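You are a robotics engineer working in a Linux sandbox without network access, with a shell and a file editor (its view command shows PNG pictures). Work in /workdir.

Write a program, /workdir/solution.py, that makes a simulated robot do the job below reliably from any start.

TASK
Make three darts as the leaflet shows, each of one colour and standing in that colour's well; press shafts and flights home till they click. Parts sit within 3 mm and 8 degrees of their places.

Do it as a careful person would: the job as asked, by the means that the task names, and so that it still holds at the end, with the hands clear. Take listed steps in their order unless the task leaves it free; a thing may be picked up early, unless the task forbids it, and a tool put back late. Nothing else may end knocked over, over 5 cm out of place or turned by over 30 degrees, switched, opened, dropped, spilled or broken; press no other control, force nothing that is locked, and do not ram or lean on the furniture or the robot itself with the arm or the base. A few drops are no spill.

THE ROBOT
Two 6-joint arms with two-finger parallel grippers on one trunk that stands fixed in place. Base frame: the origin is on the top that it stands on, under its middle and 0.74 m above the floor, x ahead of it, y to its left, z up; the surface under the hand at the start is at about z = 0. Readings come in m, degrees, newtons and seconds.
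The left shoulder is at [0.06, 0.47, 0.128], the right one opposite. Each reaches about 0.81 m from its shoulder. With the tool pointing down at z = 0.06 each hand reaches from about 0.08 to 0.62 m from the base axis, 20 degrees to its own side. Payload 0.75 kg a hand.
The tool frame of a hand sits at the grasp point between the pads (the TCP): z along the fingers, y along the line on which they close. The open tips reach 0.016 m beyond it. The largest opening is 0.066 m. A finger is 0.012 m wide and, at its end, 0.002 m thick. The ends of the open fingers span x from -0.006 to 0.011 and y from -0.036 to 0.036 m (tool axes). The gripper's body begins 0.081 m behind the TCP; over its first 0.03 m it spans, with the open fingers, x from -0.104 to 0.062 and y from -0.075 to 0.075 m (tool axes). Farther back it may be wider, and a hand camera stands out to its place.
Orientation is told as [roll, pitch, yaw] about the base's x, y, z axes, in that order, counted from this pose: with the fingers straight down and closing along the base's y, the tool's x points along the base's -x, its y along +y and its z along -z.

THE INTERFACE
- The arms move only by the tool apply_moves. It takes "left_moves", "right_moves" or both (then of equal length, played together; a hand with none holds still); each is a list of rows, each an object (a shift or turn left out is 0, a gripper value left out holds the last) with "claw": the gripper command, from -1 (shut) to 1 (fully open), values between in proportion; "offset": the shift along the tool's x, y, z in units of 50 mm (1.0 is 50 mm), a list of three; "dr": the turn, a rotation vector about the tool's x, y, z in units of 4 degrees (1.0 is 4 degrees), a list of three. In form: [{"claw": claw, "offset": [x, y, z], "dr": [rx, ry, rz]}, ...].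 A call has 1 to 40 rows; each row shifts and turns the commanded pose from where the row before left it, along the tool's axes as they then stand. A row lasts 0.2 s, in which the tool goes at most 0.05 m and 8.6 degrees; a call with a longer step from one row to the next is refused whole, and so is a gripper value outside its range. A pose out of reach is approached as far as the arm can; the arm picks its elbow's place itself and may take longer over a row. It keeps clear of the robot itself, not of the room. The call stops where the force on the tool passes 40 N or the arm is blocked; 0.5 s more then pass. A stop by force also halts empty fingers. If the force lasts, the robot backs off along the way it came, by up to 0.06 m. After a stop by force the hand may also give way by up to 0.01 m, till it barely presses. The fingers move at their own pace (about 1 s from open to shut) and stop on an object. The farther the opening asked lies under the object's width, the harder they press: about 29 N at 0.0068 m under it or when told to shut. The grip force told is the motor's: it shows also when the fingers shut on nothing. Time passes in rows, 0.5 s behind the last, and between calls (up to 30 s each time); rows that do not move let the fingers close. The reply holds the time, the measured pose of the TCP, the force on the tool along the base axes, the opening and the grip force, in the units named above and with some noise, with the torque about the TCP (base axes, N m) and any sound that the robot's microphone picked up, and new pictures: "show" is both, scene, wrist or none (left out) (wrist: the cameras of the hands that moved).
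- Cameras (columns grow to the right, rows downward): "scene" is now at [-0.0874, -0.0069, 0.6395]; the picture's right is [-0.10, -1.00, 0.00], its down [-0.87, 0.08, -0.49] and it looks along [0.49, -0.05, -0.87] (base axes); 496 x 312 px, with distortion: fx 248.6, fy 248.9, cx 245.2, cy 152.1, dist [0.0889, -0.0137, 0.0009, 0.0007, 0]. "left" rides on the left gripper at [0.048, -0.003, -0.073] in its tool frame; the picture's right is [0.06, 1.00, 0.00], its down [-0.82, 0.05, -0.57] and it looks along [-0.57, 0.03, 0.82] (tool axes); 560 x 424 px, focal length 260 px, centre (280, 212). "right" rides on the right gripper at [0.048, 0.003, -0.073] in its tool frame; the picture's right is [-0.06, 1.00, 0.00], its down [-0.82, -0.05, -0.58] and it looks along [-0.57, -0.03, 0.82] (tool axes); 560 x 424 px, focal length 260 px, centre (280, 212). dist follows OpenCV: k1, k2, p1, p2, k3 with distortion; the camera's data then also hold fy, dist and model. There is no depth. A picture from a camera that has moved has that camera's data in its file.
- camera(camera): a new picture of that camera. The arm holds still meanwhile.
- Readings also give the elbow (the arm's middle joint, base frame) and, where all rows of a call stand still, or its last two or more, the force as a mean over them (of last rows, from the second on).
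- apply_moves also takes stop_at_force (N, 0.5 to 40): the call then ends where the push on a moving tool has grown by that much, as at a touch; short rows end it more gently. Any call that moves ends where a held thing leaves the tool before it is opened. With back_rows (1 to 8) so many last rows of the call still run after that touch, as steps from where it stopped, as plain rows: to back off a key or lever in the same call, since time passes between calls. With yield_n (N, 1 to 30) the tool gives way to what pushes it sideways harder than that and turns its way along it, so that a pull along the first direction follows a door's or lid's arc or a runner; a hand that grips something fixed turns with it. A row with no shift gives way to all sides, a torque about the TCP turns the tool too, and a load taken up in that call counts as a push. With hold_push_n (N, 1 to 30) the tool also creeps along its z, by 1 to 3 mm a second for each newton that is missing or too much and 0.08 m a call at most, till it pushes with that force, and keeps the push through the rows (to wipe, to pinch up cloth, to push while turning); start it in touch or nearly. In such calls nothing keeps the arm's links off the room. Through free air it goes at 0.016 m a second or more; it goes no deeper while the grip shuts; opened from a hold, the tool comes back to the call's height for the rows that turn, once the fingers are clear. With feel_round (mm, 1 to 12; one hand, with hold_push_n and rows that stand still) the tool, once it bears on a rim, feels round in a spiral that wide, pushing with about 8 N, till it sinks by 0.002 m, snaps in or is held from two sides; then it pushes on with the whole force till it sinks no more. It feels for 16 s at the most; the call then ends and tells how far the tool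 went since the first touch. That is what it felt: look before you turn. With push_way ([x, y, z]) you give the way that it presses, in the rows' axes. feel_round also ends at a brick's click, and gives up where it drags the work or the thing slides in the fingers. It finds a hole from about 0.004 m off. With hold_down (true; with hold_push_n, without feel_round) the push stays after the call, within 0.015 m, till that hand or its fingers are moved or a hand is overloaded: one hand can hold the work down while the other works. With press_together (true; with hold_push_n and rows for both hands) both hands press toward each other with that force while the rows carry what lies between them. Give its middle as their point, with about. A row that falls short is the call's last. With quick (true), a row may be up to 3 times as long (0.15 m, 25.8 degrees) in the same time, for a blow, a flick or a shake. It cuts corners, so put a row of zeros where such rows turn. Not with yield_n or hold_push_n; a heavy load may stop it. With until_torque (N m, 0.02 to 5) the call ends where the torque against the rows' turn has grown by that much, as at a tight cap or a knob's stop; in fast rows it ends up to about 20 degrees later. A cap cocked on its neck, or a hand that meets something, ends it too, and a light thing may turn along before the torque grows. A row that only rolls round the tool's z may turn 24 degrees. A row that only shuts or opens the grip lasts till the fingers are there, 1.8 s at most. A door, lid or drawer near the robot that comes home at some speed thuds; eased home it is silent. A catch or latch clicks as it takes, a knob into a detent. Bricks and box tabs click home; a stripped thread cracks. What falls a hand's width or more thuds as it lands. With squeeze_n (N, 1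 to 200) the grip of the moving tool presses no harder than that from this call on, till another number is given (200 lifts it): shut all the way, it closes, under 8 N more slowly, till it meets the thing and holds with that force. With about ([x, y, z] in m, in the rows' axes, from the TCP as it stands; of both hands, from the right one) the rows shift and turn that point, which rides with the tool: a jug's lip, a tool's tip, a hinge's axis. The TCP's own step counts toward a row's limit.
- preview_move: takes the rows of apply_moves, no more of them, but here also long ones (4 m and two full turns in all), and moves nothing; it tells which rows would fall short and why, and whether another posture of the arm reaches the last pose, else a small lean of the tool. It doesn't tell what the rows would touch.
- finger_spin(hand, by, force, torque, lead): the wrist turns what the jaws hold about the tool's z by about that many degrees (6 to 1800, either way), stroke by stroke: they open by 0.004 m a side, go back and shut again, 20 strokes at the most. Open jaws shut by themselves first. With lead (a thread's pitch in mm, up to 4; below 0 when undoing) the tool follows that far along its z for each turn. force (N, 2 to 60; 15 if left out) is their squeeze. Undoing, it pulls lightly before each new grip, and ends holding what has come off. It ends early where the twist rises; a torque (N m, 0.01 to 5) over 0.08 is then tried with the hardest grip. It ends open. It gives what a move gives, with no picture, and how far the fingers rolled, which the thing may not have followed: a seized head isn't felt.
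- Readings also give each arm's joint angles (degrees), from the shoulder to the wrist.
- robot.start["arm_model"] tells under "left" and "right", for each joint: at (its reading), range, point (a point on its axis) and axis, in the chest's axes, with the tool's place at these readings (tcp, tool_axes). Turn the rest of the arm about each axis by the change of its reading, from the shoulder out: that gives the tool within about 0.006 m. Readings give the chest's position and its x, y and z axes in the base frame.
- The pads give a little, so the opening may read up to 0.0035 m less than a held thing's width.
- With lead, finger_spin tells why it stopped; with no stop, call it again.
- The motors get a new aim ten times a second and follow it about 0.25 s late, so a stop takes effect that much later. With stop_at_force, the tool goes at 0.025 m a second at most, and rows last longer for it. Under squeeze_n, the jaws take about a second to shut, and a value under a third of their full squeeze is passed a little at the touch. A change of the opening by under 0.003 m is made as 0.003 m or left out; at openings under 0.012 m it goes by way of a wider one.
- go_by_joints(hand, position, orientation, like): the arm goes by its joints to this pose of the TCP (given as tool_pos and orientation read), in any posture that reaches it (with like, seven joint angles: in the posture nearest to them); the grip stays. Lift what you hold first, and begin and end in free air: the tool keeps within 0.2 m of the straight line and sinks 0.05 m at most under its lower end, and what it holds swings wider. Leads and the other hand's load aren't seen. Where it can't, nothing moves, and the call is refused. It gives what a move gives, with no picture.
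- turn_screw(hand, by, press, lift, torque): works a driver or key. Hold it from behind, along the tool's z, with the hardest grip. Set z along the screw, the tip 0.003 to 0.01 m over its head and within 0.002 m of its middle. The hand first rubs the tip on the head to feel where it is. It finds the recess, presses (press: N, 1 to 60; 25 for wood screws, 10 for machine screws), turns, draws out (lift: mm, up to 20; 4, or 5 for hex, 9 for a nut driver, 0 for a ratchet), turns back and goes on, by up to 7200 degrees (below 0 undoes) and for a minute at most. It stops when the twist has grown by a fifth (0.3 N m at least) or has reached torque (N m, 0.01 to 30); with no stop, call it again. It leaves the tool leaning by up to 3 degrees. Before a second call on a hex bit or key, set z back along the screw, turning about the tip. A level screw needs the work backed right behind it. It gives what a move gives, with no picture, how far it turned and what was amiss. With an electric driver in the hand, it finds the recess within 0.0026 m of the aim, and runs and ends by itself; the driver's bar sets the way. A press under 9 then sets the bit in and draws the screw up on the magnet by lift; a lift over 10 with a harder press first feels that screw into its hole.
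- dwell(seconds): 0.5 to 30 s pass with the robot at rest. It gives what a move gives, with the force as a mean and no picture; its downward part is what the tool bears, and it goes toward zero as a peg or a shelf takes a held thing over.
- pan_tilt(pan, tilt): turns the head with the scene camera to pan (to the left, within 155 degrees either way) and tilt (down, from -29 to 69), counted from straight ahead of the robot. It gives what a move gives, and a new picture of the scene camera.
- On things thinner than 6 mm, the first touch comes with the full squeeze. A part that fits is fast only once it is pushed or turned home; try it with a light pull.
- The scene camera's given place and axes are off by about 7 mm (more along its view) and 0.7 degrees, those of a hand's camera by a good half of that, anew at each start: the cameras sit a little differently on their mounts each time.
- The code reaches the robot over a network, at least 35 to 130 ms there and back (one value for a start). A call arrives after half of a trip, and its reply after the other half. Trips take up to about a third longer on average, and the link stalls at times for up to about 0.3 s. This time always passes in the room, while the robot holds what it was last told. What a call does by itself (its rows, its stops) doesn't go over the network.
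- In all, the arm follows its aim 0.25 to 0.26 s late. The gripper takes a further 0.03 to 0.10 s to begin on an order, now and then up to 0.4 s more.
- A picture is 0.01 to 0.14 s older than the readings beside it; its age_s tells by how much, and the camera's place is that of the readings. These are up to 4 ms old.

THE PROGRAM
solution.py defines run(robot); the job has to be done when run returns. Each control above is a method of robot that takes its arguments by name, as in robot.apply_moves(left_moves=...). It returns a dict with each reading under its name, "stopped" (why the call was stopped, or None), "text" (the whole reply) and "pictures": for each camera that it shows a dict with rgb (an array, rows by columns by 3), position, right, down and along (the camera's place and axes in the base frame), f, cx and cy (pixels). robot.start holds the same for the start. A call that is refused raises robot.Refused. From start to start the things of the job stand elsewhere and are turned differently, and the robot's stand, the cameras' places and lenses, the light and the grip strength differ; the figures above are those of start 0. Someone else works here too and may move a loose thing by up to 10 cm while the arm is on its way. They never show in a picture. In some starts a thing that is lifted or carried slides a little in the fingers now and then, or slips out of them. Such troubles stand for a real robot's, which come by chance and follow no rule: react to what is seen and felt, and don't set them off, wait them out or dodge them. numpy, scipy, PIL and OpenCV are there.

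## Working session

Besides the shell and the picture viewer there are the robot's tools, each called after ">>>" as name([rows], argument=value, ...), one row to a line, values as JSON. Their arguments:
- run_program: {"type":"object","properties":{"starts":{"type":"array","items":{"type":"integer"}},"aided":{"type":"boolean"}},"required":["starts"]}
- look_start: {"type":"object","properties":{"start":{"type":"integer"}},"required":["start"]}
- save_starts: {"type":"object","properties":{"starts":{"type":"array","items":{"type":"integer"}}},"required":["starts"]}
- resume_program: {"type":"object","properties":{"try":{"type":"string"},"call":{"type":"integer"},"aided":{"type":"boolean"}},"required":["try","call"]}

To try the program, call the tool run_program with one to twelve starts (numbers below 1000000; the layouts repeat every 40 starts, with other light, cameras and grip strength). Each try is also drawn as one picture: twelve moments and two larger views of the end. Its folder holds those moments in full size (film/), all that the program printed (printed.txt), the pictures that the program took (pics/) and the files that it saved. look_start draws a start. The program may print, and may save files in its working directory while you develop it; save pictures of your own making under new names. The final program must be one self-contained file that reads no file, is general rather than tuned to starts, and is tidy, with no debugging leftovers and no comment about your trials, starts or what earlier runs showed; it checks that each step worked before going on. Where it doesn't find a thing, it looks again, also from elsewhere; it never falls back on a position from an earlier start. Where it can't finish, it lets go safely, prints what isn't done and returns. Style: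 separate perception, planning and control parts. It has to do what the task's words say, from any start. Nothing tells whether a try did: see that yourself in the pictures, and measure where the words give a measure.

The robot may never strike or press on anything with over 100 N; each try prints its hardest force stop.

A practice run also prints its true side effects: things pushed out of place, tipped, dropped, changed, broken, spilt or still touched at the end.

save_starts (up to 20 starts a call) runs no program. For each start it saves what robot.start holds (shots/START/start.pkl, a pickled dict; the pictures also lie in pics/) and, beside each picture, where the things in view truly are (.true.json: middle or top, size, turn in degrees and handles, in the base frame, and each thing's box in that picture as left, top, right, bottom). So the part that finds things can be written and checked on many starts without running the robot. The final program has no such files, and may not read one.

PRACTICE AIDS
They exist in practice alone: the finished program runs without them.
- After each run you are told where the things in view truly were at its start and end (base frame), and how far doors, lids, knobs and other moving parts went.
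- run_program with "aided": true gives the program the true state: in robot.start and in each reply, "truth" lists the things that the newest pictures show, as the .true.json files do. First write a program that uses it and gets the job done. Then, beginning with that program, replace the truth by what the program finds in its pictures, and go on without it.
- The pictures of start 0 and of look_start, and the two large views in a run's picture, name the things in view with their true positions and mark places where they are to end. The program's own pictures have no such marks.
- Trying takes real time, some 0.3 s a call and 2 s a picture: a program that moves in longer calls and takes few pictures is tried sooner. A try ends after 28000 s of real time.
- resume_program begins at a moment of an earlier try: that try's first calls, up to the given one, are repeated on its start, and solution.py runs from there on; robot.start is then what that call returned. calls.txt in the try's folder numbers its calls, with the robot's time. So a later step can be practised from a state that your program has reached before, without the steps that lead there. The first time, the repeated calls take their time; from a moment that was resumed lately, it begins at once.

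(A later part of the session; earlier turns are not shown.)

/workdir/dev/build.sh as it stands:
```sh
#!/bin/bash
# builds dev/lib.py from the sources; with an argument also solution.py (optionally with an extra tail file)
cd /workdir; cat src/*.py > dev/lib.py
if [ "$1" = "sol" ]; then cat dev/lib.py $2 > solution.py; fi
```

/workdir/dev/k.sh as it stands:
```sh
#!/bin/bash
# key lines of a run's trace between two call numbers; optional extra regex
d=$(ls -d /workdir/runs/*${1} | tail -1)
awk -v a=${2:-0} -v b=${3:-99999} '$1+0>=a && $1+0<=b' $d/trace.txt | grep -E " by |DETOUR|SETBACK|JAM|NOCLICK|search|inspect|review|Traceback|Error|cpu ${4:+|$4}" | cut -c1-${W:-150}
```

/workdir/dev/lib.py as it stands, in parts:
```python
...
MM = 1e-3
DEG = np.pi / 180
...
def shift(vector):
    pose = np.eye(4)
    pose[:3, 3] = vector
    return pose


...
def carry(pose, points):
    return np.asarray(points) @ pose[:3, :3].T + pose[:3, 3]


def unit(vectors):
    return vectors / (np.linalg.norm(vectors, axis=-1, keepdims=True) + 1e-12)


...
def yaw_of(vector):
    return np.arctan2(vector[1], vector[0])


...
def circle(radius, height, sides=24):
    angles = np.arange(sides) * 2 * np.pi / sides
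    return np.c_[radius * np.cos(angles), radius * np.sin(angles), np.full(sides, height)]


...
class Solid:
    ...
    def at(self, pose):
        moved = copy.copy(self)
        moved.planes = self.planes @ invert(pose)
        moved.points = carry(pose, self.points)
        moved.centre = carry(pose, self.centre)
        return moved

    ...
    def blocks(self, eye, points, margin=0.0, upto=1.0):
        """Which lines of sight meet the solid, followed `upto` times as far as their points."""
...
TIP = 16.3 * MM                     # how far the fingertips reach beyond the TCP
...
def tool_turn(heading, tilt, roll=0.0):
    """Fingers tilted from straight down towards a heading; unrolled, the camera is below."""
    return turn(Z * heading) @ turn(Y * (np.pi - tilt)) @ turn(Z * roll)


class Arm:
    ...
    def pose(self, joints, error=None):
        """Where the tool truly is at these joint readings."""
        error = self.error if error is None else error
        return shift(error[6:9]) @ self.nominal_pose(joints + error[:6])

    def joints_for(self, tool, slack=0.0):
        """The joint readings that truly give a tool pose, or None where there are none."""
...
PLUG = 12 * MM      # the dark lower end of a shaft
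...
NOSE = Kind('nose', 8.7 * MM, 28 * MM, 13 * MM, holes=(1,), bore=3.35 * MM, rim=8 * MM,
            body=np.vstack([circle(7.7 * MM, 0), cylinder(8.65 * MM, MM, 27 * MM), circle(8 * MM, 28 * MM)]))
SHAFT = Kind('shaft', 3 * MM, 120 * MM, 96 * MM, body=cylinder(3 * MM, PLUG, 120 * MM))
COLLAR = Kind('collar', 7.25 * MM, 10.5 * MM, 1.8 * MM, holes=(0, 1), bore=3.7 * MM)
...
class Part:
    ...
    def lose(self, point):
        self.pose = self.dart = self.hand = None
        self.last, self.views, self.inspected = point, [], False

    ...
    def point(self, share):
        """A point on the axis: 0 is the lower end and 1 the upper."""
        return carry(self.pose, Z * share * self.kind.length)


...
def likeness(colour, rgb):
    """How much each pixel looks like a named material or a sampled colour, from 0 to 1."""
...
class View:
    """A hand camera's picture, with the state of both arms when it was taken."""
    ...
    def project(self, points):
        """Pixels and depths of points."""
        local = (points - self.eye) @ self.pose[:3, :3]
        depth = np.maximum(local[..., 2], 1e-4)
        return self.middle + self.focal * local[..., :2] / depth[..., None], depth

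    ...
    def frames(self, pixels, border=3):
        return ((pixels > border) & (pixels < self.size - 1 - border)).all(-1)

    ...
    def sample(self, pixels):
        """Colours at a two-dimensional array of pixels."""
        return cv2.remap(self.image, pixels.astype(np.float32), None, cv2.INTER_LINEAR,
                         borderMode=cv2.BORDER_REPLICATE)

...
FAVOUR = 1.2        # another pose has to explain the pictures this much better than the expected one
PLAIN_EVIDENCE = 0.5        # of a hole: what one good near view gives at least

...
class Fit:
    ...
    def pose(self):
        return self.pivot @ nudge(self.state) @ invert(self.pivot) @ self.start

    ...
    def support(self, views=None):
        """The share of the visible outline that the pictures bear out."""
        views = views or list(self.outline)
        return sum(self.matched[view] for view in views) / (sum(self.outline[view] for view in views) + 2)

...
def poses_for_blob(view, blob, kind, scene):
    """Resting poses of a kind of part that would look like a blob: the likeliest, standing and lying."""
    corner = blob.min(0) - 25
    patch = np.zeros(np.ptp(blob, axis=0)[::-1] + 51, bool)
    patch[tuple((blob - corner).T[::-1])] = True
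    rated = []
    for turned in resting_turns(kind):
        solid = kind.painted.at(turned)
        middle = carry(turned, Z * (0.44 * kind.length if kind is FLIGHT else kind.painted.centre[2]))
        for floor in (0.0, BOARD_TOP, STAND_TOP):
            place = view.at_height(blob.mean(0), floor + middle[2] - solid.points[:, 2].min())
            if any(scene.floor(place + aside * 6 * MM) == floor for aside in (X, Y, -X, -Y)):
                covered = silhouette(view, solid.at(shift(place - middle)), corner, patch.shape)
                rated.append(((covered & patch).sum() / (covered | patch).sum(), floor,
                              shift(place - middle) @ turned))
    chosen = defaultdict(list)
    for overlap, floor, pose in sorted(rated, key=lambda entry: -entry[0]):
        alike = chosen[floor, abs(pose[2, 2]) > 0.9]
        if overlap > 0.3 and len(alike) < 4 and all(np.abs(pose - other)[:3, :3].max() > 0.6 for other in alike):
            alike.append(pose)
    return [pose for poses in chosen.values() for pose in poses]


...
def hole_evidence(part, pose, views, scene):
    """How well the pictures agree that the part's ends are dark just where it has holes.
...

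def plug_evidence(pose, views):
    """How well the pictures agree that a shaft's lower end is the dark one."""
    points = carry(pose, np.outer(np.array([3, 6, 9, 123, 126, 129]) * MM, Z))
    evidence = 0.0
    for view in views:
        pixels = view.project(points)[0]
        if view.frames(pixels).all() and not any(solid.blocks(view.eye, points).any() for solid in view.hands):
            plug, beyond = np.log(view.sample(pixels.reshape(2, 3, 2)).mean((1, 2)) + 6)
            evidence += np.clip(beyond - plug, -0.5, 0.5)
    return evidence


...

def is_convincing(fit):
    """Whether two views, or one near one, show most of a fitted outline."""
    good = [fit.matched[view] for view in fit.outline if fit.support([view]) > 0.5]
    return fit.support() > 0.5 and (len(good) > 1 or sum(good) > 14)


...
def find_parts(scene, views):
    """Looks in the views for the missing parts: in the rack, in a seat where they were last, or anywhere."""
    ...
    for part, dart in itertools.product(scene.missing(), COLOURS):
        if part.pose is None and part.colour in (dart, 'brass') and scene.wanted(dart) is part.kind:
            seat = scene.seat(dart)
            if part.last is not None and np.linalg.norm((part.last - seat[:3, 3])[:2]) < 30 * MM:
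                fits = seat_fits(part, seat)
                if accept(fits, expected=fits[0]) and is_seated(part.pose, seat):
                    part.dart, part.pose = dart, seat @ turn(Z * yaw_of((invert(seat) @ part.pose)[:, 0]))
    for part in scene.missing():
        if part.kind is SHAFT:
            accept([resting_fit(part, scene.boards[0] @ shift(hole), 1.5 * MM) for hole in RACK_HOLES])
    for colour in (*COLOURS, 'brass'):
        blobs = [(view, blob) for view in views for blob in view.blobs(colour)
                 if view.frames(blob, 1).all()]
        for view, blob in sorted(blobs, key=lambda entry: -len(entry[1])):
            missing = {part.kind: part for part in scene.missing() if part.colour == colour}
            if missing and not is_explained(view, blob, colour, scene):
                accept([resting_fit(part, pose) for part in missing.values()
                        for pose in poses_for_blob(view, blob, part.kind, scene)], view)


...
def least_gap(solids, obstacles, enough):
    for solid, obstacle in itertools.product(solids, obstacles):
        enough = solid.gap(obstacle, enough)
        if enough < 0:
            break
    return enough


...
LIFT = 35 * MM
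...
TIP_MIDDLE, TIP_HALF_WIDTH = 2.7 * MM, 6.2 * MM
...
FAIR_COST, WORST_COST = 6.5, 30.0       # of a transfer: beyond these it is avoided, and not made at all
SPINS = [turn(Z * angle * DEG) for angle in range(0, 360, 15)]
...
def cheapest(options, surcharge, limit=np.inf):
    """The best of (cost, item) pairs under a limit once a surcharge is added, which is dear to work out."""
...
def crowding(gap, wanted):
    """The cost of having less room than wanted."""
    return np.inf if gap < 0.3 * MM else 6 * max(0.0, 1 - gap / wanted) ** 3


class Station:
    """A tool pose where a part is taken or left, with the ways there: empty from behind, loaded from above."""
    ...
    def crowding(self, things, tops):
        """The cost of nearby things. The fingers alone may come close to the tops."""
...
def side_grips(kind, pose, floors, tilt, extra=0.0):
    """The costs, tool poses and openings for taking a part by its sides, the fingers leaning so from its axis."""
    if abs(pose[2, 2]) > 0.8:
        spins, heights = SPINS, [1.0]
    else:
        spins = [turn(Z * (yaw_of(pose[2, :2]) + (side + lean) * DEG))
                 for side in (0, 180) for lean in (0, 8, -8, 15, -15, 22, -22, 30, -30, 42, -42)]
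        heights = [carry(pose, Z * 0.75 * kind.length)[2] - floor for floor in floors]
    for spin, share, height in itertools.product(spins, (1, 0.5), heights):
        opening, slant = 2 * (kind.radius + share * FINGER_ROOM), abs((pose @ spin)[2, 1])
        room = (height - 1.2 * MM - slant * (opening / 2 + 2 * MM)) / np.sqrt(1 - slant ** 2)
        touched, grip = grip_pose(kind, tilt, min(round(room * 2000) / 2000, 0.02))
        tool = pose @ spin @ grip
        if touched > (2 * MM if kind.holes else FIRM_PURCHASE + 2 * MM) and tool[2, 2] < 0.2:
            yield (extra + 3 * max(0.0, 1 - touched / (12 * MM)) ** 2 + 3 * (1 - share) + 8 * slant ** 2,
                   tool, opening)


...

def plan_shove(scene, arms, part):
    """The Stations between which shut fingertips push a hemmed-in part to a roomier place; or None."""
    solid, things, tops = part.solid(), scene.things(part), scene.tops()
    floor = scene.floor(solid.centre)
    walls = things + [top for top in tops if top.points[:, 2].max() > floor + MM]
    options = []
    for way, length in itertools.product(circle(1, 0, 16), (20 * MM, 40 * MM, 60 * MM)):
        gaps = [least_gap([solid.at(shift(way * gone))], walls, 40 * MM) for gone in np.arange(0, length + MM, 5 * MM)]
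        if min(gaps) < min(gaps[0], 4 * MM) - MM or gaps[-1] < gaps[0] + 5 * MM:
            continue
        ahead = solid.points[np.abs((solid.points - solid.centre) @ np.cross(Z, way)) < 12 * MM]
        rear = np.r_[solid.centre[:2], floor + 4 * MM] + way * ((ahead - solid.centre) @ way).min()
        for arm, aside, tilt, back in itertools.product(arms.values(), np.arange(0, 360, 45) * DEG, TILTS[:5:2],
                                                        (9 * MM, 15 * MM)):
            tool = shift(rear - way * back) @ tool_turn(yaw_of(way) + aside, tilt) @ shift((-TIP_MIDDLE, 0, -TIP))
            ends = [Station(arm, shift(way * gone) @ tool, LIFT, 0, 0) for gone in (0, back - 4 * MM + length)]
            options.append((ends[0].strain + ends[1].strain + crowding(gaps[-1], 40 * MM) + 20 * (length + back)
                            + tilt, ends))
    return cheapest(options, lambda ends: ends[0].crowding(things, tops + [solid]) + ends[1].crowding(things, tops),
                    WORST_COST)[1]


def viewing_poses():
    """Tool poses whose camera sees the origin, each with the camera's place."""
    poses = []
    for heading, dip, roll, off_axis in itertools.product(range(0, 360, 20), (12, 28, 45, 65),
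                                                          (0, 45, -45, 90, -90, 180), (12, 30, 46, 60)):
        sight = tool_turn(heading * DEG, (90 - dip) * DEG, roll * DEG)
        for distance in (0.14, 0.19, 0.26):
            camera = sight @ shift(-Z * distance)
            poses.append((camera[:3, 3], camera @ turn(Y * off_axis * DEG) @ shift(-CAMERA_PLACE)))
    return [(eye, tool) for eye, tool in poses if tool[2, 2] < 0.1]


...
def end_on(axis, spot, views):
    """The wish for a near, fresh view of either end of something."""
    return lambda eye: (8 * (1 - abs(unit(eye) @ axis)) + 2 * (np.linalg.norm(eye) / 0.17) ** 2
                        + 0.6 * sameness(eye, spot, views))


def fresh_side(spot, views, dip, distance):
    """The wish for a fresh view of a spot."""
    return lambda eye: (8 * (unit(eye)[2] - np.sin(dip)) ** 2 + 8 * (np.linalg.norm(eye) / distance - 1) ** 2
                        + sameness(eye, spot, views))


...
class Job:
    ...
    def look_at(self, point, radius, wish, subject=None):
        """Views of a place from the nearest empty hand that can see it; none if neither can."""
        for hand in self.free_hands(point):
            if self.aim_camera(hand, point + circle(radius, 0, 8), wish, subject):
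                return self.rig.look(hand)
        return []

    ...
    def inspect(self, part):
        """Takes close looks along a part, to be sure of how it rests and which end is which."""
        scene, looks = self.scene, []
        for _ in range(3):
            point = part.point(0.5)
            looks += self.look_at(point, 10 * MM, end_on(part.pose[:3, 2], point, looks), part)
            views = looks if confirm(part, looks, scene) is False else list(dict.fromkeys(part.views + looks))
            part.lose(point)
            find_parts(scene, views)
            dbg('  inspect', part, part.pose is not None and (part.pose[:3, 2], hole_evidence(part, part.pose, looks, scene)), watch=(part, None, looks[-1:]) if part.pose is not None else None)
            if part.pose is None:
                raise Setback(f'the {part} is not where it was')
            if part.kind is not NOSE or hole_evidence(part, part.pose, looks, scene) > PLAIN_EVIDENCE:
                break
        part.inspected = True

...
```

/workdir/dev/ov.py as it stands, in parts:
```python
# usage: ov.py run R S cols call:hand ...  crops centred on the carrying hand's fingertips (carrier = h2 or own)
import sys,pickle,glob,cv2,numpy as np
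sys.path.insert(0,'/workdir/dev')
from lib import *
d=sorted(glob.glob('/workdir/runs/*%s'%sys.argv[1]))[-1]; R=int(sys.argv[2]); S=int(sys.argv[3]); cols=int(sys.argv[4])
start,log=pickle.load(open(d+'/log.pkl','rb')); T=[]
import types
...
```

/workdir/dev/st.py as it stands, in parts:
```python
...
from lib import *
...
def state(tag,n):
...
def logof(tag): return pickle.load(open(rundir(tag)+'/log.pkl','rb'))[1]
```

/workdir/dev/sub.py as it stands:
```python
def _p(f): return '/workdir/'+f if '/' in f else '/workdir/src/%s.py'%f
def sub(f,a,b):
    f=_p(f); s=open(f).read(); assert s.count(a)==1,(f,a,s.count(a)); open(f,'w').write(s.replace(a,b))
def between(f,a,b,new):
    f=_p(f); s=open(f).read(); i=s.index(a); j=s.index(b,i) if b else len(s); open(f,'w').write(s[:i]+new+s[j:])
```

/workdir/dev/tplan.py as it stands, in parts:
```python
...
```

```bash
cd /workdir; cat > tmp/e.py <<'E'
from sub import *
sub('65_grips', "spins, heights = SPINS, [1.0]", "spins, heights = SPINS, [1.0, kind.radius]")
between('65_grips', 'def plan_shove(', 'def viewing_poses', '''def shoving_ways(scene, part):
    """Level shifts that take a part to a roomier place without meeting anything, each with its cost."""
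    solid, floor = part.solid(), scene.floor(part.point(0.5))
    walls = scene.things(part) + [top for top in scene.tops() if top.points[:, 2].max() > floor + MM]
    for way in circle(1, 0, 16) @ scene.stand[:3, :3].T:
        gaps = [least_gap([solid.at(shift(way * gone * 5 * MM))], walls, 40 * MM) for gone in range(17)]
        for steps in (4, 8, 12, 16):
            if min(gaps[:steps + 1]) > min(gaps[0], 4 * MM) - MM and gaps[steps] > gaps[0] + 5 * MM:
                yield crowding(gaps[steps], 40 * MM) + 0.1 * steps, way * steps * 5 * MM


def plan_shove(scene, arms, part):
    """The Stations between which shut fingertips push a hemmed-in part to a roomier place; or None."""
    solid, things, tops = part.solid(), scene.things(part), scene.tops()
    floor, options = scene.floor(solid.centre), []
    turns = [(0, 0), *itertools.product((24 * DEG, 44 * DEG), np.arange(4) * 90 * DEG)]
    for cost, move in sorted(shoving_ways(scene, part), key=lambda option: option[0])[:12]:
        way, across = unit(move), unit(np.cross(Z, move))
        ahead = solid.points[np.abs((solid.points - solid.centre) @ across) < 12 * MM]
        rear = np.r_[solid.centre[:2], floor] + way * ((ahead - solid.centre) @ way).min()
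        for arm, heading, (tilt, roll), (back, aside) in itertools.product(
                arms.values(), np.arange(8) * 45 * DEG, turns, ((9, 0), (15, 0), (12, 3), (12, -3))):
            start = rear + (across * aside - way * back + Z * (4 + 2.5 * np.sin(tilt))) * MM
            tool = shift(start) @ tool_turn(yaw_of(way) + heading, tilt, roll) @ shift((-TIP_MIDDLE, 0, -TIP))
            if arm.joints_for(tool) is not None:
                options.append((cost + tilt + 0.02 * back + 0.3 * abs(aside),
                                (arm, tool, shift(move + way * (back - 4) * MM) @ tool)))

    def stations(arm, *tools):
        return [Station(arm, tool, LIFT, 0, 0) for tool in tools]

    def surcharge(option):
        start, end = stations(*option)
        cost = start.strain + end.strain
        for station, near in ((start, tops + [solid]), (end, tops)):
            cost += station.crowding(things, near) if cost < WORST_COST else 0
        return cost

    _, best = cheapest(options, surcharge, WORST_COST)
    return best and stations(*best)


''')
E
dev/py tmp/e.py; dev/build.sh; cd dev; ./py why.py 039_start133 490 collar brass;  ./py why.py 039_start133 105 nose blue; ./py why.py 039_start134 749 collar brass v
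```

```text
at [ 247.4 -142.9    5.2] axis [-0. -0.  1.] stand frame [ -24.5 -122.2    5.2] gap -0.018670399278941652 37.70574667671429
picks [(np.float64(5.0), 'right'), (np.float64(5.3), 'right'), (np.float64(2.2), 'right'), (np.float64(5.7), 'right')] 1.7s
shove ('right', array([-64.9,  -2.7,   0. ]), array([-0. ,  0.4, -0.9])) 3.0s
at [252.8 108.    8.5] axis [-0.9 -0.3  0. ] stand frame [ -8.8 127.9   8.5] gap 0.49516770915154773 100.14926158180847
picks [] 1.1s
shove ('left', array([-64.9,  -2.7,   0. ]), array([ 0. , -0.4, -0.9])) 0.7s
at [267.4 -44.5  39.2] axis [-0.7  0.7  0. ] stand frame [-15.8 -24.3  39.2] gap -0.0343259512763372 13.776602063513277
picks [(np.float64(9.8), 'left')] 1.0s
shove ('right', array([-27.9,  -1.8,   0. ]), array([-0.5,  0.5, -0.7])) 6.8s
side 0 88 0 []
side 12 28 0 []
side 24 24 0 []
side 34 20 0 []
side 44 16 0 []
side 54 16 3 [(1.0, 0.4, -0.0), (1.1, -0.8, -0.4)]
side 64 16 8 [(1.2, -0.5, 7.6), (1.2, -1.2, 7.6)]
side -12 28 0 []
side -24 24 0 []
side -34 20 0 []
side -44 16 2 [(1.0, 0.8, 4.0), (1.0, -1.0, 3.9)]
side -54 16 3 [(1.0, -1.8, 1.4), (1.0, -2.1, 1.2)]
side -64 16 8 [(1.2, -1.5, -0.2), (1.2, -1.6, -0.2)]
```

```bash
cd /workdir; cat > tmp/e.py <<'E'
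from sub import *
between('50_parts', 'def plug_evidence(', 'def is_convincing', '''def plug_evidence(part, pose, views, scene):
    """How well the pictures agree that a shaft's colour ends in a dark plug at its lower end alone."""
    evidence, hiders = 0.0, scene.things(part)
    for view, (along, sign) in itertools.product(views, ((PLUG / 2, 1), (SHAFT.length + PLUG / 2, -1))):
        middle = carry(pose, Z * along)
        points = middle + np.outer((0, 8 * MM, -8 * MM), unit(np.cross(pose[:3, 2], middle - view.eye)))
        pixels = view.project(points)[0]
        hidden = any(solid.blocks(view.eye, points).any() for solid in hiders + view.hands)
        if view.frames(pixels).all() and not hidden:
            plug, *sides = np.log(view.sample(pixels[None])[0].mean(1) + 6)
            evidence += 3 * sign * np.clip(min(sides) - plug - 0.2, -0.2, 0.2)
    return evidence


def end_evidence(part, pose, views, scene):
    """How well the pictures agree with a pose as to which end is which."""
    return (plug_evidence if part.kind is SHAFT else hole_evidence)(part, pose, views, scene)


def rating(fit, scene):
    return sum(fit.matched.values()) * fit.support() + 8 * end_evidence(fit.part, fit.pose(), list(fit.outline), scene)


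''')
sub('80_job', '''        """Takes close looks along a part, to be sure of how it rests and which end is which."""''',
 '''        """Takes close looks at a part, to be sure of how it rests and which end is which."""''')
sub('80_job', '''            looks += self.look_at(point, 10 * MM, end_on(part.pose[:3, 2], point, looks), part)
''', '''            if part.kind is SHAFT:
                looks += self.look_at(point, SHAFT.length / 2, fresh_side(point, looks, 65 * DEG, 0.2), part)
            else:
                looks += self.look_at(point, 10 * MM, end_on(part.pose[:3, 2], point, looks), part)
''')
sub('80_job', "if part.kind is not NOSE or hole_evidence(part, part.pose, looks, scene) > PLAIN_EVIDENCE:", "if part.kind is COLLAR or end_evidence(part, part.pose, looks, scene) > PLAIN_EVIDENCE:")
sub('80_job', "(part.pose[:3, 2], hole_evidence(part, part.pose, looks, scene))", "(part.pose[:3, 2], end_evidence(part, part.pose, looks, scene))")
sub('50_parts', "# of a hole: what one good near view gives at least", "# of which end is which: what one good near view gives at least")
E
dev/py tmp/e.py; dev/build.sh; cat > dev/t1.py <<'E'
from st import *
tag='039_start134'; log=logof(tag)
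for n,calls in ((161,(179,)),(161,(182,)),(161,(186,)),(161,(179,182)),(161,(208,)),(161,(211,)),(161,(287,)),(161,(307,)),(161,(310,)),(161,(307,310)),(363,(386,)),(363,(408,))):
    job=state(tag,n)[0]; sc=job.scene; col='green' if n==161 else 'blue'
    p=[p for p in sc.parts if p.kind is SHAFT and p.colour==col][0]; p.lose(np.array([.4,0,0]))
    views=[View(log[c-1][2],h,job.arms,job.rig.gains[h]) for c in calls for h in log[c-1][2]['pictures']]
    find_parts(sc,views)
    T=[np.array(t['centre']) for t in log[calls[-1]-1][2]['truth'] if t['name']==col+' dart shaft'][0]
    print(calls,p.pose is not None and ((p.point(.5)-T)/MM,p.pose[:3,2],round(end_evidence(p,p.pose,views,sc),2)))
E
cd dev; ./py t1.py
```

```text
(179,) (array([-5.1,  2.1,  0. ]), array([ 0., -1., -0.]), np.float64(0.58))
(182,) False
(186,) (array([-4.7, -6.6,  0.2]), array([ 0., -1., -0.]), np.float64(0.94))
(179, 182) (array([-4.7,  2. , -0.1]), array([ 0., -1.,  0.]), np.float64(1.19))
(208,) (array([-5.8, -0.3,  0. ]), array([-0.4, -0.9,  0. ]), np.float64(1.12))
(211,) (array([-2.6,  7.9,  0.5]), array([0.4, 0.9, 0. ]), np.float64(0.25))
(287,) (array([ 3.2, 21.6,  0.2]), array([-0.4, -0.9, -0. ]), np.float64(0.07))
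(307,) (array([-4.9,  2.1, -0.6]), array([ 1. , -0.1,  0. ]), np.float64(0.6))
(310,) (array([-11.5,   2.5,  -0.1]), array([-1. ,  0.2,  0. ]), np.float64(0.6))
(307, 310) (array([-12.7,   2.7,  -0.3]), array([-1. ,  0.2,  0. ]), np.float64(1.2))
(386,) (array([-3.9,  2.3, -0.1]), array([0.9, 0.4, 0. ]), np.float64(1.0))
(408,) (array([-9.7,  2. ,  0. ]), array([-1. ,  0.2,  0. ]), np.float64(0.16))
```

```bash
cd /workdir; cat > tmp/e.py <<'E'
from sub import *
sub('50_parts', '''            plug, *sides = np.log(view.sample(pixels[None])[0].mean(1) + 6)
            evidence += 3 * sign * np.clip(min(sides) - plug - 0.2, -0.2, 0.2)
''', '''            rgb = view.sample(pixels[None])[0]
            plug, *sides = np.log(rgb.mean(1) + 6)
            coloured = likeness(part.colour, rgb[0]) > 0.5
            evidence += -0.6 if coloured else 3 * sign * np.clip(min(sides) - plug - 0.2, -0.2, 0.2)
''')
sub('50_parts', '''    return [pose for poses in chosen.values() for pose in poses]
''', '''    slides = np.arange(-24, 25, 8) * MM if kind is SHAFT else (0,)
    return [pose @ shift(Z * slide) for poses in chosen.values() for pose in poses for slide in slides]
''')
E
dev/py tmp/e.py; dev/build.sh; cd dev; time ./py t1.py
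```

```text
(179,) (array([-5.1,  2.1,  0. ]), array([ 0., -1., -0.]), np.float64(0.58))
(182,) False
(186,) (array([-4.8,  0.9,  0.1]), array([ 0., -1.,  0.]), np.float64(1.2))
(179, 182) (array([-4.7,  3.1, -0.1]), array([ 0., -1.,  0.]), np.float64(-0.04))
(208,) (array([-5.5,  0.6, -0.1]), array([-0.4, -0.9,  0. ]), np.float64(1.07))
(211,) (array([-4.4,  4. ,  0.6]), array([-0.4, -0.9, -0. ]), -0.6)
(287,) (array([-10.9, -11.1,   0.2]), array([0.4, 0.9, 0. ]), np.float64(-0.71))
(307,) (array([-5.3,  2.3, -0.5]), array([ 1. , -0.2, -0. ]), np.float64(0.6))
(310,) (array([11.1, -1. , -0.1]), array([-1. ,  0.2,  0. ]), np.float64(0.43))
(307, 310) (array([-4.8,  1.7, -0.1]), array([ 1. , -0.2, -0. ]), np.float64(0.09))
(386,) (array([-10.2,  -0.5,  -0.3]), array([-0.9, -0.4, -0. ]), np.float64(0.35))
(408,) (array([0.7, 0.3, 0. ]), array([ 1. , -0.2, -0. ]), np.float64(0.0))
real	0m3.301s
user	0m3.314s
sys	0m0.184s
```

```bash
cd /workdir; cat > dev/t2.py <<'E'
from st import *
tag='039_start134'; log=logof(tag); job=state(tag,363)[0]; sc=job.scene
p=[p for p in sc.parts if p.kind is SHAFT and p.colour=='blue'][0]; p.lose(np.array([.4,0,0])); c=386
views=[View(log[c-1][2],h,job.arms,job.rig.gains[h]) for h in log[c-1][2]['pictures']]
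T=[np.array(t['centre']) for t in log[c-1][2]['truth'] if t['name']=='blue dart shaft'][0]
r0=lib.rating; rows=[]
def rr(f,s):
    v=r0(f,s); rows.append((round(v,1),round(sum(f.matched.values()),1),round(f.support(),2),round(end_evidence(p,f.pose(),views,sc),2),(carry(f.pose(),Z*.06)-T)/MM,f.pose()[:3,2])); return v
lib.rating=rr
find_parts(sc,views)
for r in sorted(rows,key=lambda r:-r[0])[:8]: print(*r)
print(views[0].hand,T/MM)
E
cd dev; ./py t2.py;  ./py ov.py 039_start134 80 3 1 386:l:330,215,11
```

```text
63.8 64.8 0.94 0.35 [-10.2  -0.5  -0.3] [-0.9 -0.4 -0. ]
60.9 64.7 0.94 0.0 [-9.4  0.2 -0. ] [-0.9 -0.4 -0. ]
58.5 65.2 0.94 -0.37 [-20.6  -4.7  -0.4] [0.9 0.4 0. ]
51.6 65.0 0.94 -1.2 [-19.6  -4.   -0. ] [0.9 0.4 0. ]
48.2 63.6 0.76 0.0 [ 0.6  4.2 -0. ] [-0.9 -0.4  0. ]
41.5 59.9 0.7 -0.08 [-3.9  2.3 -0.1] [0.9 0.4 0. ]
41.4 65.3 0.78 -1.2 [-10.6  -0.2   0. ] [ 0.9  0.4 -0. ]
32.5 55.7 0.67 -0.6 [15.3 10.  -0.2] [-0.9 -0.4 -0. ]
left [302. 205.  12.]
```

```bash
cd /workdir/dev; ./py ov.py 039_start134 110 3 1 386:l:298,207,11
```

```text
(no output)
```

View /workdir/tmp/a.png

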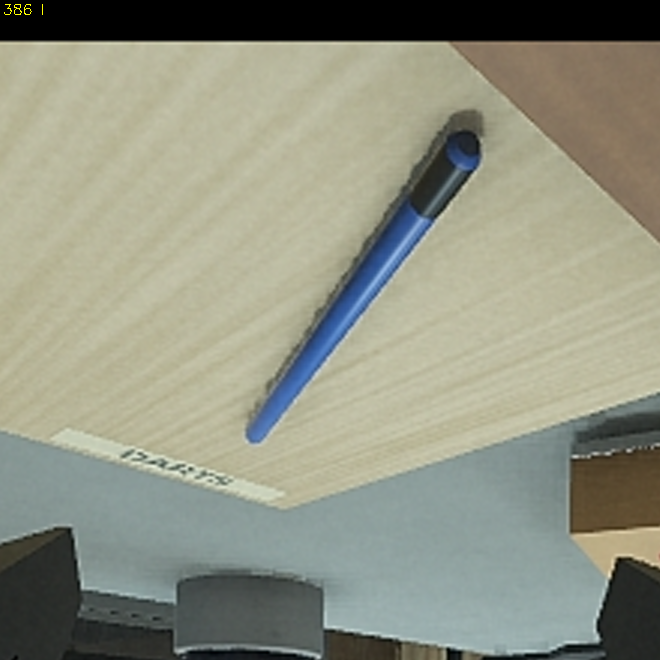

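```bash
cd /workdir; rm -rf runs/00* runs/01* runs/02*; cat dev/lib.py dev/tail.py tmp/drop.py > solution.py; python -c "import ast;ast.parse(open('solution.py').read())"; df -h . | tail -1
```

```text
/dev/vda        252G   45G   37G  55% /
```

>>> run_program(starts=[132,133,134,137,138,139], aided=true)

```text
start 132: the program ran to its end; ended at 1237 s after 860 calls; force stops 0; side effects: none; picture: runs/040_start132/film.png
truly, at the start (base frame, m): dart stand middle [0.265, -0.019, 0.016], turned -91.0 degrees; red dart nose middle [0.329, 0.44, 0.014], turned -145.0 degrees; brass collar middle [0.316, -0.485, 0.006], turned -63.0 degrees; blue dart nose middle [0.489, 0.31, 0.009], turned -76.0 degrees; brass collar middle [0.358, 0.026, 0.006], turned 115.0 degrees; green dart nose middle [0.35, -0.018, 0.014], turned -31.0 degrees; brass collar middle [0.128, -0.269, 0.006], turned 36.0 degrees; red dart shaft middle [0.38, 0.173, 0.071], turned -90.0 degrees; red dart flight middle [0.244, -0.291, 0.023], turned 49.0 degrees; blue dart shaft middle [0.38, 0.303, 0.071], turned -90.0 degrees; blue dart flight middle [0.363, -0.327, 0.023], turned 14.0 degrees; green dart shaft middle [0.38, 0.238, 0.071], turned -90.0 degrees; green dart flight middle [0.197, -0.43, 0.014], turned -96.0 degrees; flight board middle [0.32, -0.293, 0.011], turned -90.0 degrees; dart leaflet middle [0.566, -0.028, 0.133], turned -90.0 degrees; shaft board middle [0.32, 0.238, 0.017], turned -90.0 degrees
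truly, at the end (base frame, m): dart stand middle [0.265, -0.019, 0.016], turned -91.0 degrees; red dart nose middle [0.267, 0.056, 0.036], turned -145.0 degrees; brass collar middle [0.266, -0.019, 0.056], turned -157.0 degrees; blue dart nose middle [0.265, -0.019, 0.036], turned 29.0 degrees; brass collar middle [0.264, -0.095, 0.056], turned 146.0 degrees; green dart nose middle [0.264, -0.094, 0.036], turned -51.0 degrees; brass collar middle [0.267, 0.056, 0.056], turned -87.0 degrees; red dart shaft middle [0.267, 0.056, 0.096], turned 151.0 degrees; red dart flight middle [0.269, 0.06, 0.166], turned 148.0 degrees; blue dart shaft middle [0.265, -0.019, 0.096], turned 122.0 degrees; blue dart flight middle [0.268, -0.015, 0.166], turned 151.0 degrees; green dart shaft middle [0.264, -0.094, 0.096], turned 76.0 degrees; green dart flight middle [0.267, -0.091, 0.166], turned 133.0 degrees; flight board middle [0.32, -0.293, 0.011], turned -90.0 degrees; shaft board middle [0.32, 0.238, 0.017], turned -90.0 degrees; dart leaflet middle [0.566, -0.028, 0.133], turned -90.0 degrees
Setback with the green dart: injected slip.
The green nose has slipped out of the fingers.
Setback with the green dart: the green nose cannot be put in place as it is held.
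Setback with the green dart: the green nose is not where it was.
Setback with the green dart: injected slip.
The green nose has slipped out of the fingers.
Setback with the green dart: injected slip.
The green shaft has slipped out of the fingers.
All three darts are made.

start 133: the program ran to its end; ended at 1363 s after 956 calls; force stops 0; side effects: none; picture: runs/040_start133/film.png
truly, at the start (base frame, m): dart stand middle [0.273, -0.019, 0.016], turned -88.0 degrees; red dart nose middle [0.4, 0.134, 0.023], turned 15.0 degrees; brass collar middle [0.365, -0.507, 0.006], turned -14.0 degrees; blue dart nose middle [0.366, 0.338, 0.023], turned -161.0 degrees; brass collar middle [0.202, -0.251, 0.015], turned -142.0 degrees; green dart nose middle [0.384, 0.017, 0.014], turned 139.0 degrees; brass collar middle [0.193, -0.308, 0.015], turned -152.0 degrees; red dart shaft middle [0.392, 0.169, 0.071], turned -91.0 degrees; red dart flight middle [0.413, -0.118, 0.014], turned 35.0 degrees; blue dart shaft middle [0.394, 0.299, 0.071], turned -91.0 degrees; blue dart flight middle [0.421, -0.196, 0.023], turned 65.0 degrees; green dart shaft middle [0.393, 0.234, 0.071], turned -91.0 degrees; green dart flight middle [0.383, -0.4, 0.023], turned 133.0 degrees; shaft board middle [0.332, 0.235, 0.017], turned -91.0 degrees; flight board middle [0.325, -0.296, 0.011], turned -91.0 degrees; dart leaflet middle [0.575, -0.035, 0.133], turned -91.0 degrees
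truly, at the end (base frame, m): dart stand middle [0.273, -0.019, 0.016], turned -88.0 degrees; red dart nose middle [0.27, 0.056, 0.036], turned 90.0 degrees; brass collar middle [0.276, -0.094, 0.056], turned 80.0 degrees; blue dart nose middle [0.274, -0.019, 0.036], turned -30.0 degrees; brass collar middle [0.274, -0.019, 0.056], turned 162.0 degrees; green dart nose middle [0.276, -0.094, 0.036], turned 141.0 degrees; brass collar middle [0.27, 0.056, 0.056], turned 26.0 degrees; red dart shaft middle [0.27, 0.056, 0.096], turned 152.0 degrees; red dart flight middle [0.273, 0.059, 0.166], turned 133.0 degrees; blue dart shaft middle [0.274, -0.019, 0.096], turned -151.0 degrees; blue dart flight middle [0.278, -0.016, 0.166], turned 121.0 degrees; green dart shaft middle [0.276, -0.094, 0.096], turned -11.0 degrees; green dart flight middle [0.278, -0.09, 0.166], turned 155.0 degrees; flight board middle [0.325, -0.296, 0.011], turned -91.0 degrees; shaft board middle [0.332, 0.236, 0.017], turned -91.0 degrees; dart leaflet middle [0.575, -0.035, 0.133], turned -91.0 degrees
Setback with the blue dart: injected slip.
The blue nose has slipped out of the fingers.
Setback with the blue dart: the blue nose is not where it was.
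Setback with the blue dart: the blue nose is not where it was.
Setback with the blue dart: the blue nose is not where it was.
Setback with the blue dart: the blue nose is not where it was.
Setback with the blue dart: the blue nose is not where it was.
Setback with the blue dart: injected slip.
The blue nose has slipped out of the fingers.
Setback with the blue dart: no hand can get at the blue nose.
Setback with the blue dart: the blue nose is not where it was.
Setback with the blue dart: no hand can get at the blue nose.
Setback with the blue dart: the blue nose calls for another grip.
Setback with the green dart: injected slip.
The brass collar has slipped out of the fingers.
Setback with the blue dart: the brass collar is not where it was.
All three darts are made.

start 134: the program ran to its end; ended at 2319 s after 1671 calls; force stops 0; side effects: none; picture: runs/040_start134/film.png
truly, at the start (base frame, m): dart stand middle [0.295, -0.028, 0.016], turned -109.0 degrees; red dart nose middle [0.17, -0.055, 0.014], turned 52.0 degrees; blue dart nose middle [0.367, 0.263, 0.023], turned 104.0 degrees; brass collar middle [0.208, -0.37, 0.015], turned -10.0 degrees; green dart nose middle [0.212, 0.226, 0.023], turned -120.0 degrees; red dart shaft middle [0.395, 0.17, 0.071], turned -89.0 degrees; red dart flight middle [0.329, -0.336, 0.023], turned 119.0 degrees; blue dart shaft middle [0.394, 0.3, 0.071], turned -89.0 degrees; blue dart flight middle [0.246, -0.426, 0.014], turned 143.0 degrees; green dart shaft middle [0.395, 0.235, 0.071], turned -89.0 degrees; green dart flight middle [0.357, -0.202, 0.023], turned 51.0 degrees; shaft board middle [0.335, 0.234, 0.017], turned -90.0 degrees; flight board middle [0.34, -0.297,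 0.011], turned -89.0 degrees; dart leaflet middle [0.584, -0.03, 0.133], turned -89.0 degrees
truly, at the end (base frame, m): dart stand middle [0.296, -0.028, 0.016], turned -109.0 degrees; red dart nose middle [0.32, 0.042, 0.036], turned 54.0 degrees; brass collar middle [0.32, 0.042, 0.056], turned -168.0 degrees; blue dart nose middle [0.295, -0.028, 0.036], turned 13.0 degrees; brass collar middle [0.208, -0.37, 0.015], turned -10.0 degrees; green dart nose middle [0.272, -0.1, 0.036], turned -60.0 degrees; brass collar middle [0.296, -0.028, 0.056], turned -95.0 degrees; red dart shaft middle [0.32, 0.042, 0.096], turned 138.0 degrees; red dart flight middle [0.322, 0.046, 0.166], turned 152.0 degrees; blue dart shaft middle [0.295, -0.028, 0.096], turned -152.0 degrees; blue dart flight middle [0.295, -0.024, 0.166], turned 179.0 degrees; green dart shaft middle [0.486, -0.106, 0.003], turned 1.0 degrees; green dart flight middle [0.357, -0.202, 0.023], turned 51.0 degrees; flight board middle [0.34, -0.297, 0.011], turned -89.0 degrees; shaft board middle [0.333, 0.236, 0.017], turned -89.0 degrees; dart leaflet middle [0.584, -0.03, 0.133], turned -89.0 degrees
Setback with the green dart: injected slip.
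The green shaft has slipped out of the fingers.
Setback with the green dart: the green shaft is not found.
Setback with the green dart: the green shaft is not found.
Setback with the green dart: list index out of range.
Setback with the green dart: the green shaft is not found.
Setback with the green dart: the green shaft is not found.
Setback with the green dart: the green shaft is not found.
Setback with the green dart: the green shaft is not found.
Setback with the green dart: the green shaft is not found.
Setback with the green dart: the green shaft is not found.
Setback with the green dart: the green shaft is not found.
Setback with the green dart: the green shaft is not found.
Setback with the red dart: injected slip.
The red shaft has slipped out of the fingers.
Setback with the red dart: the red shaft is not found.
Setback with the red dart: the red shaft is not found.
Setback with the red dart: list index out of range.
Not done: the green dart still needs its shaft.

start 137: the program ran to its end; ended at 900 s after 607 calls; force stops 0; side effects: none; picture: runs/040_start137/film.png
truly, at the start (base frame, m): dart stand middle [0.244, -0.036, 0.016], turned -98.0 degrees; red dart nose middle [0.385, 0.113, 0.023], turned 137.0 degrees; brass collar middle [0.41, -0.293, 0.015], turned -165.0 degrees; blue dart nose middle [0.147, 0.226, 0.009], turned -90.0 degrees; brass collar middle [0.296, -0.211, 0.015], turned 46.0 degrees; green dart nose middle [0.225, 0.299, 0.023], turned -117.0 degrees; brass collar middle [0.235, -0.27, 0.015], turned 26.0 degrees; red dart shaft middle [0.382, 0.15, 0.071], turned -90.0 degrees; red dart flight middle [0.489, -0.387, 0.007], turned 144.0 degrees; blue dart shaft middle [0.383, 0.28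, 0.071], turned -90.0 degrees; blue dart flight middle [0.342, -0.142, 0.014], turned 41.0 degrees; green dart shaft middle [0.383, 0.215, 0.071], turned -90.0 degrees; green dart flight middle [0.271, -0.27, 0.023], turned 94.0 degrees; shaft board middle [0.322, 0.215, 0.017], turned -90.0 degrees; flight board middle [0.319, -0.316, 0.011], turned -90.0 degrees; dart leaflet middle [0.567, -0.052, 0.133], turned -90.0 degrees
truly, at the end (base frame, m): dart stand middle [0.244, -0.036, 0.016], turned -98.0 degrees; red dart nose middle [0.255, 0.039, 0.036], turned -174.0 degrees; brass collar middle [0.234, -0.109, 0.056], turned 6.0 degrees; blue dart nose middle [0.244, -0.036, 0.036], turned 20.0 degrees; brass collar middle [0.244, -0.036, 0.056], turned 30.0 degrees; green dart nose middle [0.233, -0.109, 0.036], turned -87.0 degrees; brass collar middle [0.256, 0.039, 0.056], turned 60.0 degrees; red dart shaft middle [0.255, 0.039, 0.096], turned 0.0 degrees; red dart flight middle [0.253, 0.043, 0.166], turned -150.0 degrees; blue dart shaft middle [0.244, -0.036, 0.096], turned 150.0 degrees; blue dart flight middle [0.247, -0.032, 0.166], turned 150.0 degrees; green dart shaft middle [0.233, -0.109, 0.096], turned 161.0 degrees; green dart flight middle [0.236, -0.105, 0.166], turned 146.0 degrees; flight board middle [0.318, -0.317, 0.011], turned -90.0 degrees; shaft board middle [0.321, 0.216, 0.017], turned -90.0 degrees; dart leaflet middle [0.567, -0.052, 0.133], turned -90.0 degrees
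Setback with the blue dart: the blue nose is not where it was.
Setback with the green dart: injected slip.
The green shaft has slipped out of the fingers.
Setback with the green dart: injected slip.
The brass collar has slipped out of the fingers.
Setback with the red dart: injected slip.
The brass collar has slipped out of the fingers.
All three darts are made.

start 138: the program ran to its end; ended at 1232 s after 873 calls; force stops 0; side effects: none; picture: runs/040_start138/film.png
truly, at the start (base frame, m): dart stand middle [0.27, -0.028, 0.016], turned -90.0 degrees; red dart nose middle [0.419, 0.123, 0.009], turned -176.0 degrees; brass collar middle [0.378, -0.253, 0.015], turned -103.0 degrees; blue dart nose middle [0.178, 0.004, 0.014], turned -153.0 degrees; brass collar middle [0.133, -0.18, 0.006], turned 24.0 degrees; green dart nose middle [0.352, 0.068, 0.014], turned -23.0 degrees; brass collar middle [0.471, -0.472, 0.006], turned 51.0 degrees; red dart shaft middle [0.357, 0.188, 0.071], turned -87.0 degrees; red dart flight middle [0.445, -0.34, 0.023], turned -16.0 degrees; blue dart shaft middle [0.35, 0.318, 0.071], turned -87.0 degrees; blue dart flight middle [0.354, -0.11, 0.014], turned 53.0 degrees; green dart shaft middle [0.353, 0.253, 0.071], turned -87.0 degrees; green dart flight middle [0.367, -0.318, 0.023], turned -35.0 degrees; flight board middle [0.324, -0.28, 0.011], turned -87.0 degrees; dart leaflet middle [0.554, -0.002, 0.133], turned -87.0 degrees; shaft board middle [0.293, 0.25, 0.017], turned -87.0 degrees
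truly, at the end (base frame, m): dart stand middle [0.27, -0.028, 0.016], turned -90.0 degrees; red dart nose middle [0.27, 0.047, 0.036], turned -14.0 degrees; brass collar middle [0.378, -0.253, 0.015], turned -103.0 degrees; blue dart nose middle [0.27, -0.028, 0.036], turned -153.0 degrees; brass collar middle [0.27, -0.028, 0.056], turned 157.0 degrees; green dart nose middle [0.27, -0.103, 0.036], turned 111.0 degrees; brass collar middle [0.27, -0.102, 0.056], turned 95.0 degrees; red dart shaft middle [0.326, 0.118, 0.036], turned -25.0 degrees; red dart flight middle [0.445, -0.34, 0.023], turned -16.0 degrees; blue dart shaft middle [0.27, -0.028, 0.096], turned 13.0 degrees; blue dart flight middle [0.271, -0.024, 0.166], turned 160.0 degrees; green dart shaft middle [0.27, -0.103, 0.096], turned -15.0 degrees; green dart flight middle [0.272, -0.099, 0.166], turned 153.0 degrees; flight board middle [0.324, -0.28, 0.011], turned -87.0 degrees; shaft board middle [0.293, 0.25, 0.017], turned -87.0 degrees; dart leaflet middle [0.554, -0.002, 0.133], turned -87.0 degrees
Setback with the blue dart: injected slip.
The blue shaft has slipped out of the fingers.
Setback with the red dart: injected slip.
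The red shaft has slipped out of the fingers.
Setback with the red dart: the red shaft is not where it was.
Setback with the red dart: the red shaft is not found.
Setback with the red dart: the red shaft calls for another grip.
Setback with the red dart: the red shaft is not where it was.
Setback with the red dart: the red shaft is not found.
Setback with the red dart: the red shaft is not where it was.
Setback with the red dart: the red shaft is not found.
Setback with the red dart: the red shaft is not where it was.
Setback with the red dart: the red shaft is not found.
Setback with the red dart: the red shaft is not where it was.
Setback with the red dart: the red shaft is not found.
Setback with the red dart: the red shaft is not where it was.
Not done: the red dart still needs its shaft.

start 139: the program ran to its end; ended at 1254 s after 907 calls; force stops 0; side effects: none; picture: runs/040_start139/film.png
truly, at the start (base frame, m): dart stand middle [0.261, -0.022, 0.016], turned -95.0 degrees; red dart nose middle [0.304, 0.195, 0.023], turned 178.0 degrees; brass collar middle [0.429, -0.33, 0.015], turned 122.0 degrees; blue dart nose middle [0.162, 0.147, 0.009], turned 86.0 degrees; brass collar middle [0.395, -0.107, 0.006], turned -12.0 degrees; green dart nose middle [0.349, 0.367, 0.014], turned -142.0 degrees; brass collar middle [0.369, -0.054, 0.006], turned -28.0 degrees; red dart shaft middle [0.392, 0.171, 0.071], turned -90.0 degrees; red dart flight middle [0.443, -0.243, 0.023], turned -23.0 degrees; blue dart shaft middle [0.392, 0.301, 0.071], turned -90.0 degrees; blue dart flight middle [0.236, -0.227, 0.023], turned -74.0 degrees; green dart shaft middle [0.392, 0.236, 0.071], turned -90.0 degrees; green dart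 flight middle [0.165, -0.183, 0.007], turned 149.0 degrees; shaft board middle [0.332, 0.236, 0.017], turned -90.0 degrees; dart leaflet middle [0.578, -0.031, 0.133], turned -90.0 degrees; flight board middle [0.331, -0.295, 0.011], turned -90.0 degrees
truly, at the end (base frame, m): dart stand middle [0.261, -0.022, 0.016], turned -95.0 degrees; red dart nose middle [0.267, 0.053, 0.036], turned 174.0 degrees; brass collar middle [0.254, -0.097, 0.056], turned 166.0 degrees; blue dart nose middle [0.261, -0.022, 0.036], turned 69.0 degrees; brass collar middle [0.267, 0.053, 0.056], turned -76.0 degrees; green dart nose middle [0.254, -0.097, 0.036], turned -129.0 degrees; brass collar middle [0.369, -0.054, 0.006], turned -28.0 degrees; red dart shaft middle [0.267, 0.053, 0.096], turned -45.0 degrees; red dart flight middle [0.27, 0.057, 0.166], turned 151.0 degrees; blue dart shaft middle [0.278, 0.108, 0.003], turned 100.0 degrees; blue dart flight middle [0.236, -0.227, 0.023], turned -74.0 degrees; green dart shaft middle [0.254, -0.097, 0.096], turned -89.0 degrees; green dart flight middle [0.259, -0.097, 0.166], turned 82.0 degrees; flight board middle [0.331, -0.295, 0.011], turned -90.0 degrees; shaft board middle [0.331, 0.236, 0.017], turned -90.0 degrees; dart leaflet middle [0.578, -0.031, 0.133], turned -90.0 degrees
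Setback with the red dart: injected slip.
The red nose has slipped out of the fingers.
Setback with the blue dart: injected slip.
The blue shaft has slipped out of the fingers.
Setback with the blue dart: no hand can get at the blue shaft.
Setback with the blue dart: no hand can get at the blue shaft.
Setback with the blue dart: no hand can get at the blue shaft.
Setback with the blue dart: no hand can get at the blue shaft.
Setback with the blue dart: no hand can get at the blue shaft.
Setback with the blue dart: no hand can get at the blue shaft.
Setback with the blue dart: no hand can get at the blue shaft.
Setback with the blue dart: no hand can get at the blue shaft.
Setback with the blue dart: no hand can get at the blue shaft.
Setback with the blue dart: no hand can get at the blue shaft.
Setback with the blue dart: no hand can get at the blue shaft.
Setback with the red dart: injected slip.
The red shaft has slipped out of the fingers.
Not done: the blue dart still needs its shaft.
```

```bash
cd /workdir; grep -A12 -m1 "list index" runs/040_start134/trace.txt | grep -E "File|Error" | cut -c1-120 | tail -4; W=120 dev/k.sh 040_start134 160 200 INJECT; W=170 dev/k.sh 040_start138 200 460 "INJECT|reach|grip" | tail -22; grep -m1 "no hand" runs/040_start139/trace.txt | cut -c1-20
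```

```text
  File "solution.py", line 2668, in assemble
  File "solution.py", line 2648, in recover
  File "solution.py", line 2282, in search
  File "solution.py", line 1222, in find_parts
 165 231.9 INJECT green shaft [278.7 -50.9 222.1] thud
 165 231.9 SETBACK green shaft injected slip 
 170 237.4   search green shaft [270.6 -52.9  57. ] 1 False None
 173 243.8   search green shaft [270.6 -52.9  57. ] 2 False None
 176 248.5   search green shaft [270.6 -52.9  57. ] 3 False None
 278 382.8   inspect red shaft (array([-0.4, -0.9,  0. ]), -0.6) | err [ 18.7   4.1 -32.8] t90
 281 390.1   inspect red shaft (array([-0.4, -0.9,  0. ]), np.float64(1.1102230246251565e-16)) | err [ 18.7   4.1 -32.8] t90
 284 396.2   inspect red shaft (array([-0.4, -0.9,  0. ]), np.float64(-0.5999999999999999)) | err [ 17.7   7.  -32.3] t90
 284 396.2 red shaft DETOUR inf 2.00 False
 289 408.9   reach False moved 0.0 turned 0.0 [-0.2  0.4 48.4]
 289 408.9 SETBACK red shaft the red shaft is not where it was 
 294 413.0   search red shaft [343.7 125.   25. ] 1 [336.7 142.1   3. ] None
 352 478.0 SETBACK red shaft the red shaft is not found 
 357 503.1   search red shaft [336.7 142.1  33.5] 1 [336.2 128.3  63.5] None
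 357 503.1 red shaft by left cost 0.3 tilt 0.00
 361 509.8   reach True moved 4.3 turned 5.0 [-2.7  5.1 44.8]
 361 509.8 SETBACK red shaft the red shaft calls for another grip 
 363 511.4 red shaft by left cost 0.3 tilt 0.00
 367 516.5   reach False moved 0.0 turned 0.0 [ 3.  -1.9 43.9]
 367 516.5 SETBACK red shaft the red shaft is not where it was 
 372 520.5   search red shaft [336.4 129.4  25. ] 1 [343.7 111.6   3. ] None
 430 583.4 SETBACK red shaft the red shaft is not found 
 435 609.4   search red shaft [343.7 111.6  25. ] 1 [338.8 127.1  63.2] None
 435 609.4 red shaft by left cost 0.3 tilt 0.00
 439 613.0   reach True moved 13.5 turned 13.0 [ -0.8 -15.6  48.1]
 439 613.0 SETBACK red shaft the red shaft is not where it was 
 444 616.9   search red shaft [333.5 127.   25. ] 1 [322.6  86.9   2.9] None
 247 345.1 SETBACK b
```

```bash
cd /workdir; grep -B1 -m1 "^IndexError" runs/040_start134/trace.txt | cut -c1-150;  grep -m1 -A16 "list index" runs/040_start134/trace.txt | tail -8 | cut -c1-130; cd dev; ./py why.py 040_start139 247 shaft blue; ./py ov.py 040_start138 110 2 2 278:l:320,118,36 357:l:320,118,36
```

```text
                           ~~~~~^^^^
IndexError: list index out of range
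    ~~~~~~~~~~^^^^^^^^^^^^^^^^^^^
  File "solution.py", line 1222, in find_parts
    accept([resting_fit(part, scene.boards[0] @ shift(hole), 1.5 * MM) for hole in RACK_HOLES])
    ~~~~~~^^^^^^^^^^^^^^^^^^^^^^^^^^^^^^^^^^^^^^^^^^^^^^^^^^^^^^^^^^^^^^^^^^^^^^^^^^^^^^^^^^^^^
  File "solution.py", line 1203, in accept
    refine([fit], views, scene)
    ~~~~~~^^^^^^^^^^^^^^^^^^^^^
  File "solution.py", line 1025, in refine
at [276.5 107.6   3. ] axis [-1.  -0.2  0. ] stand frame [  4.8 131.2   3. ] gap 1.391340757163767 40.02404566228312
picks [] 0.7s
shove None 0.2s
```

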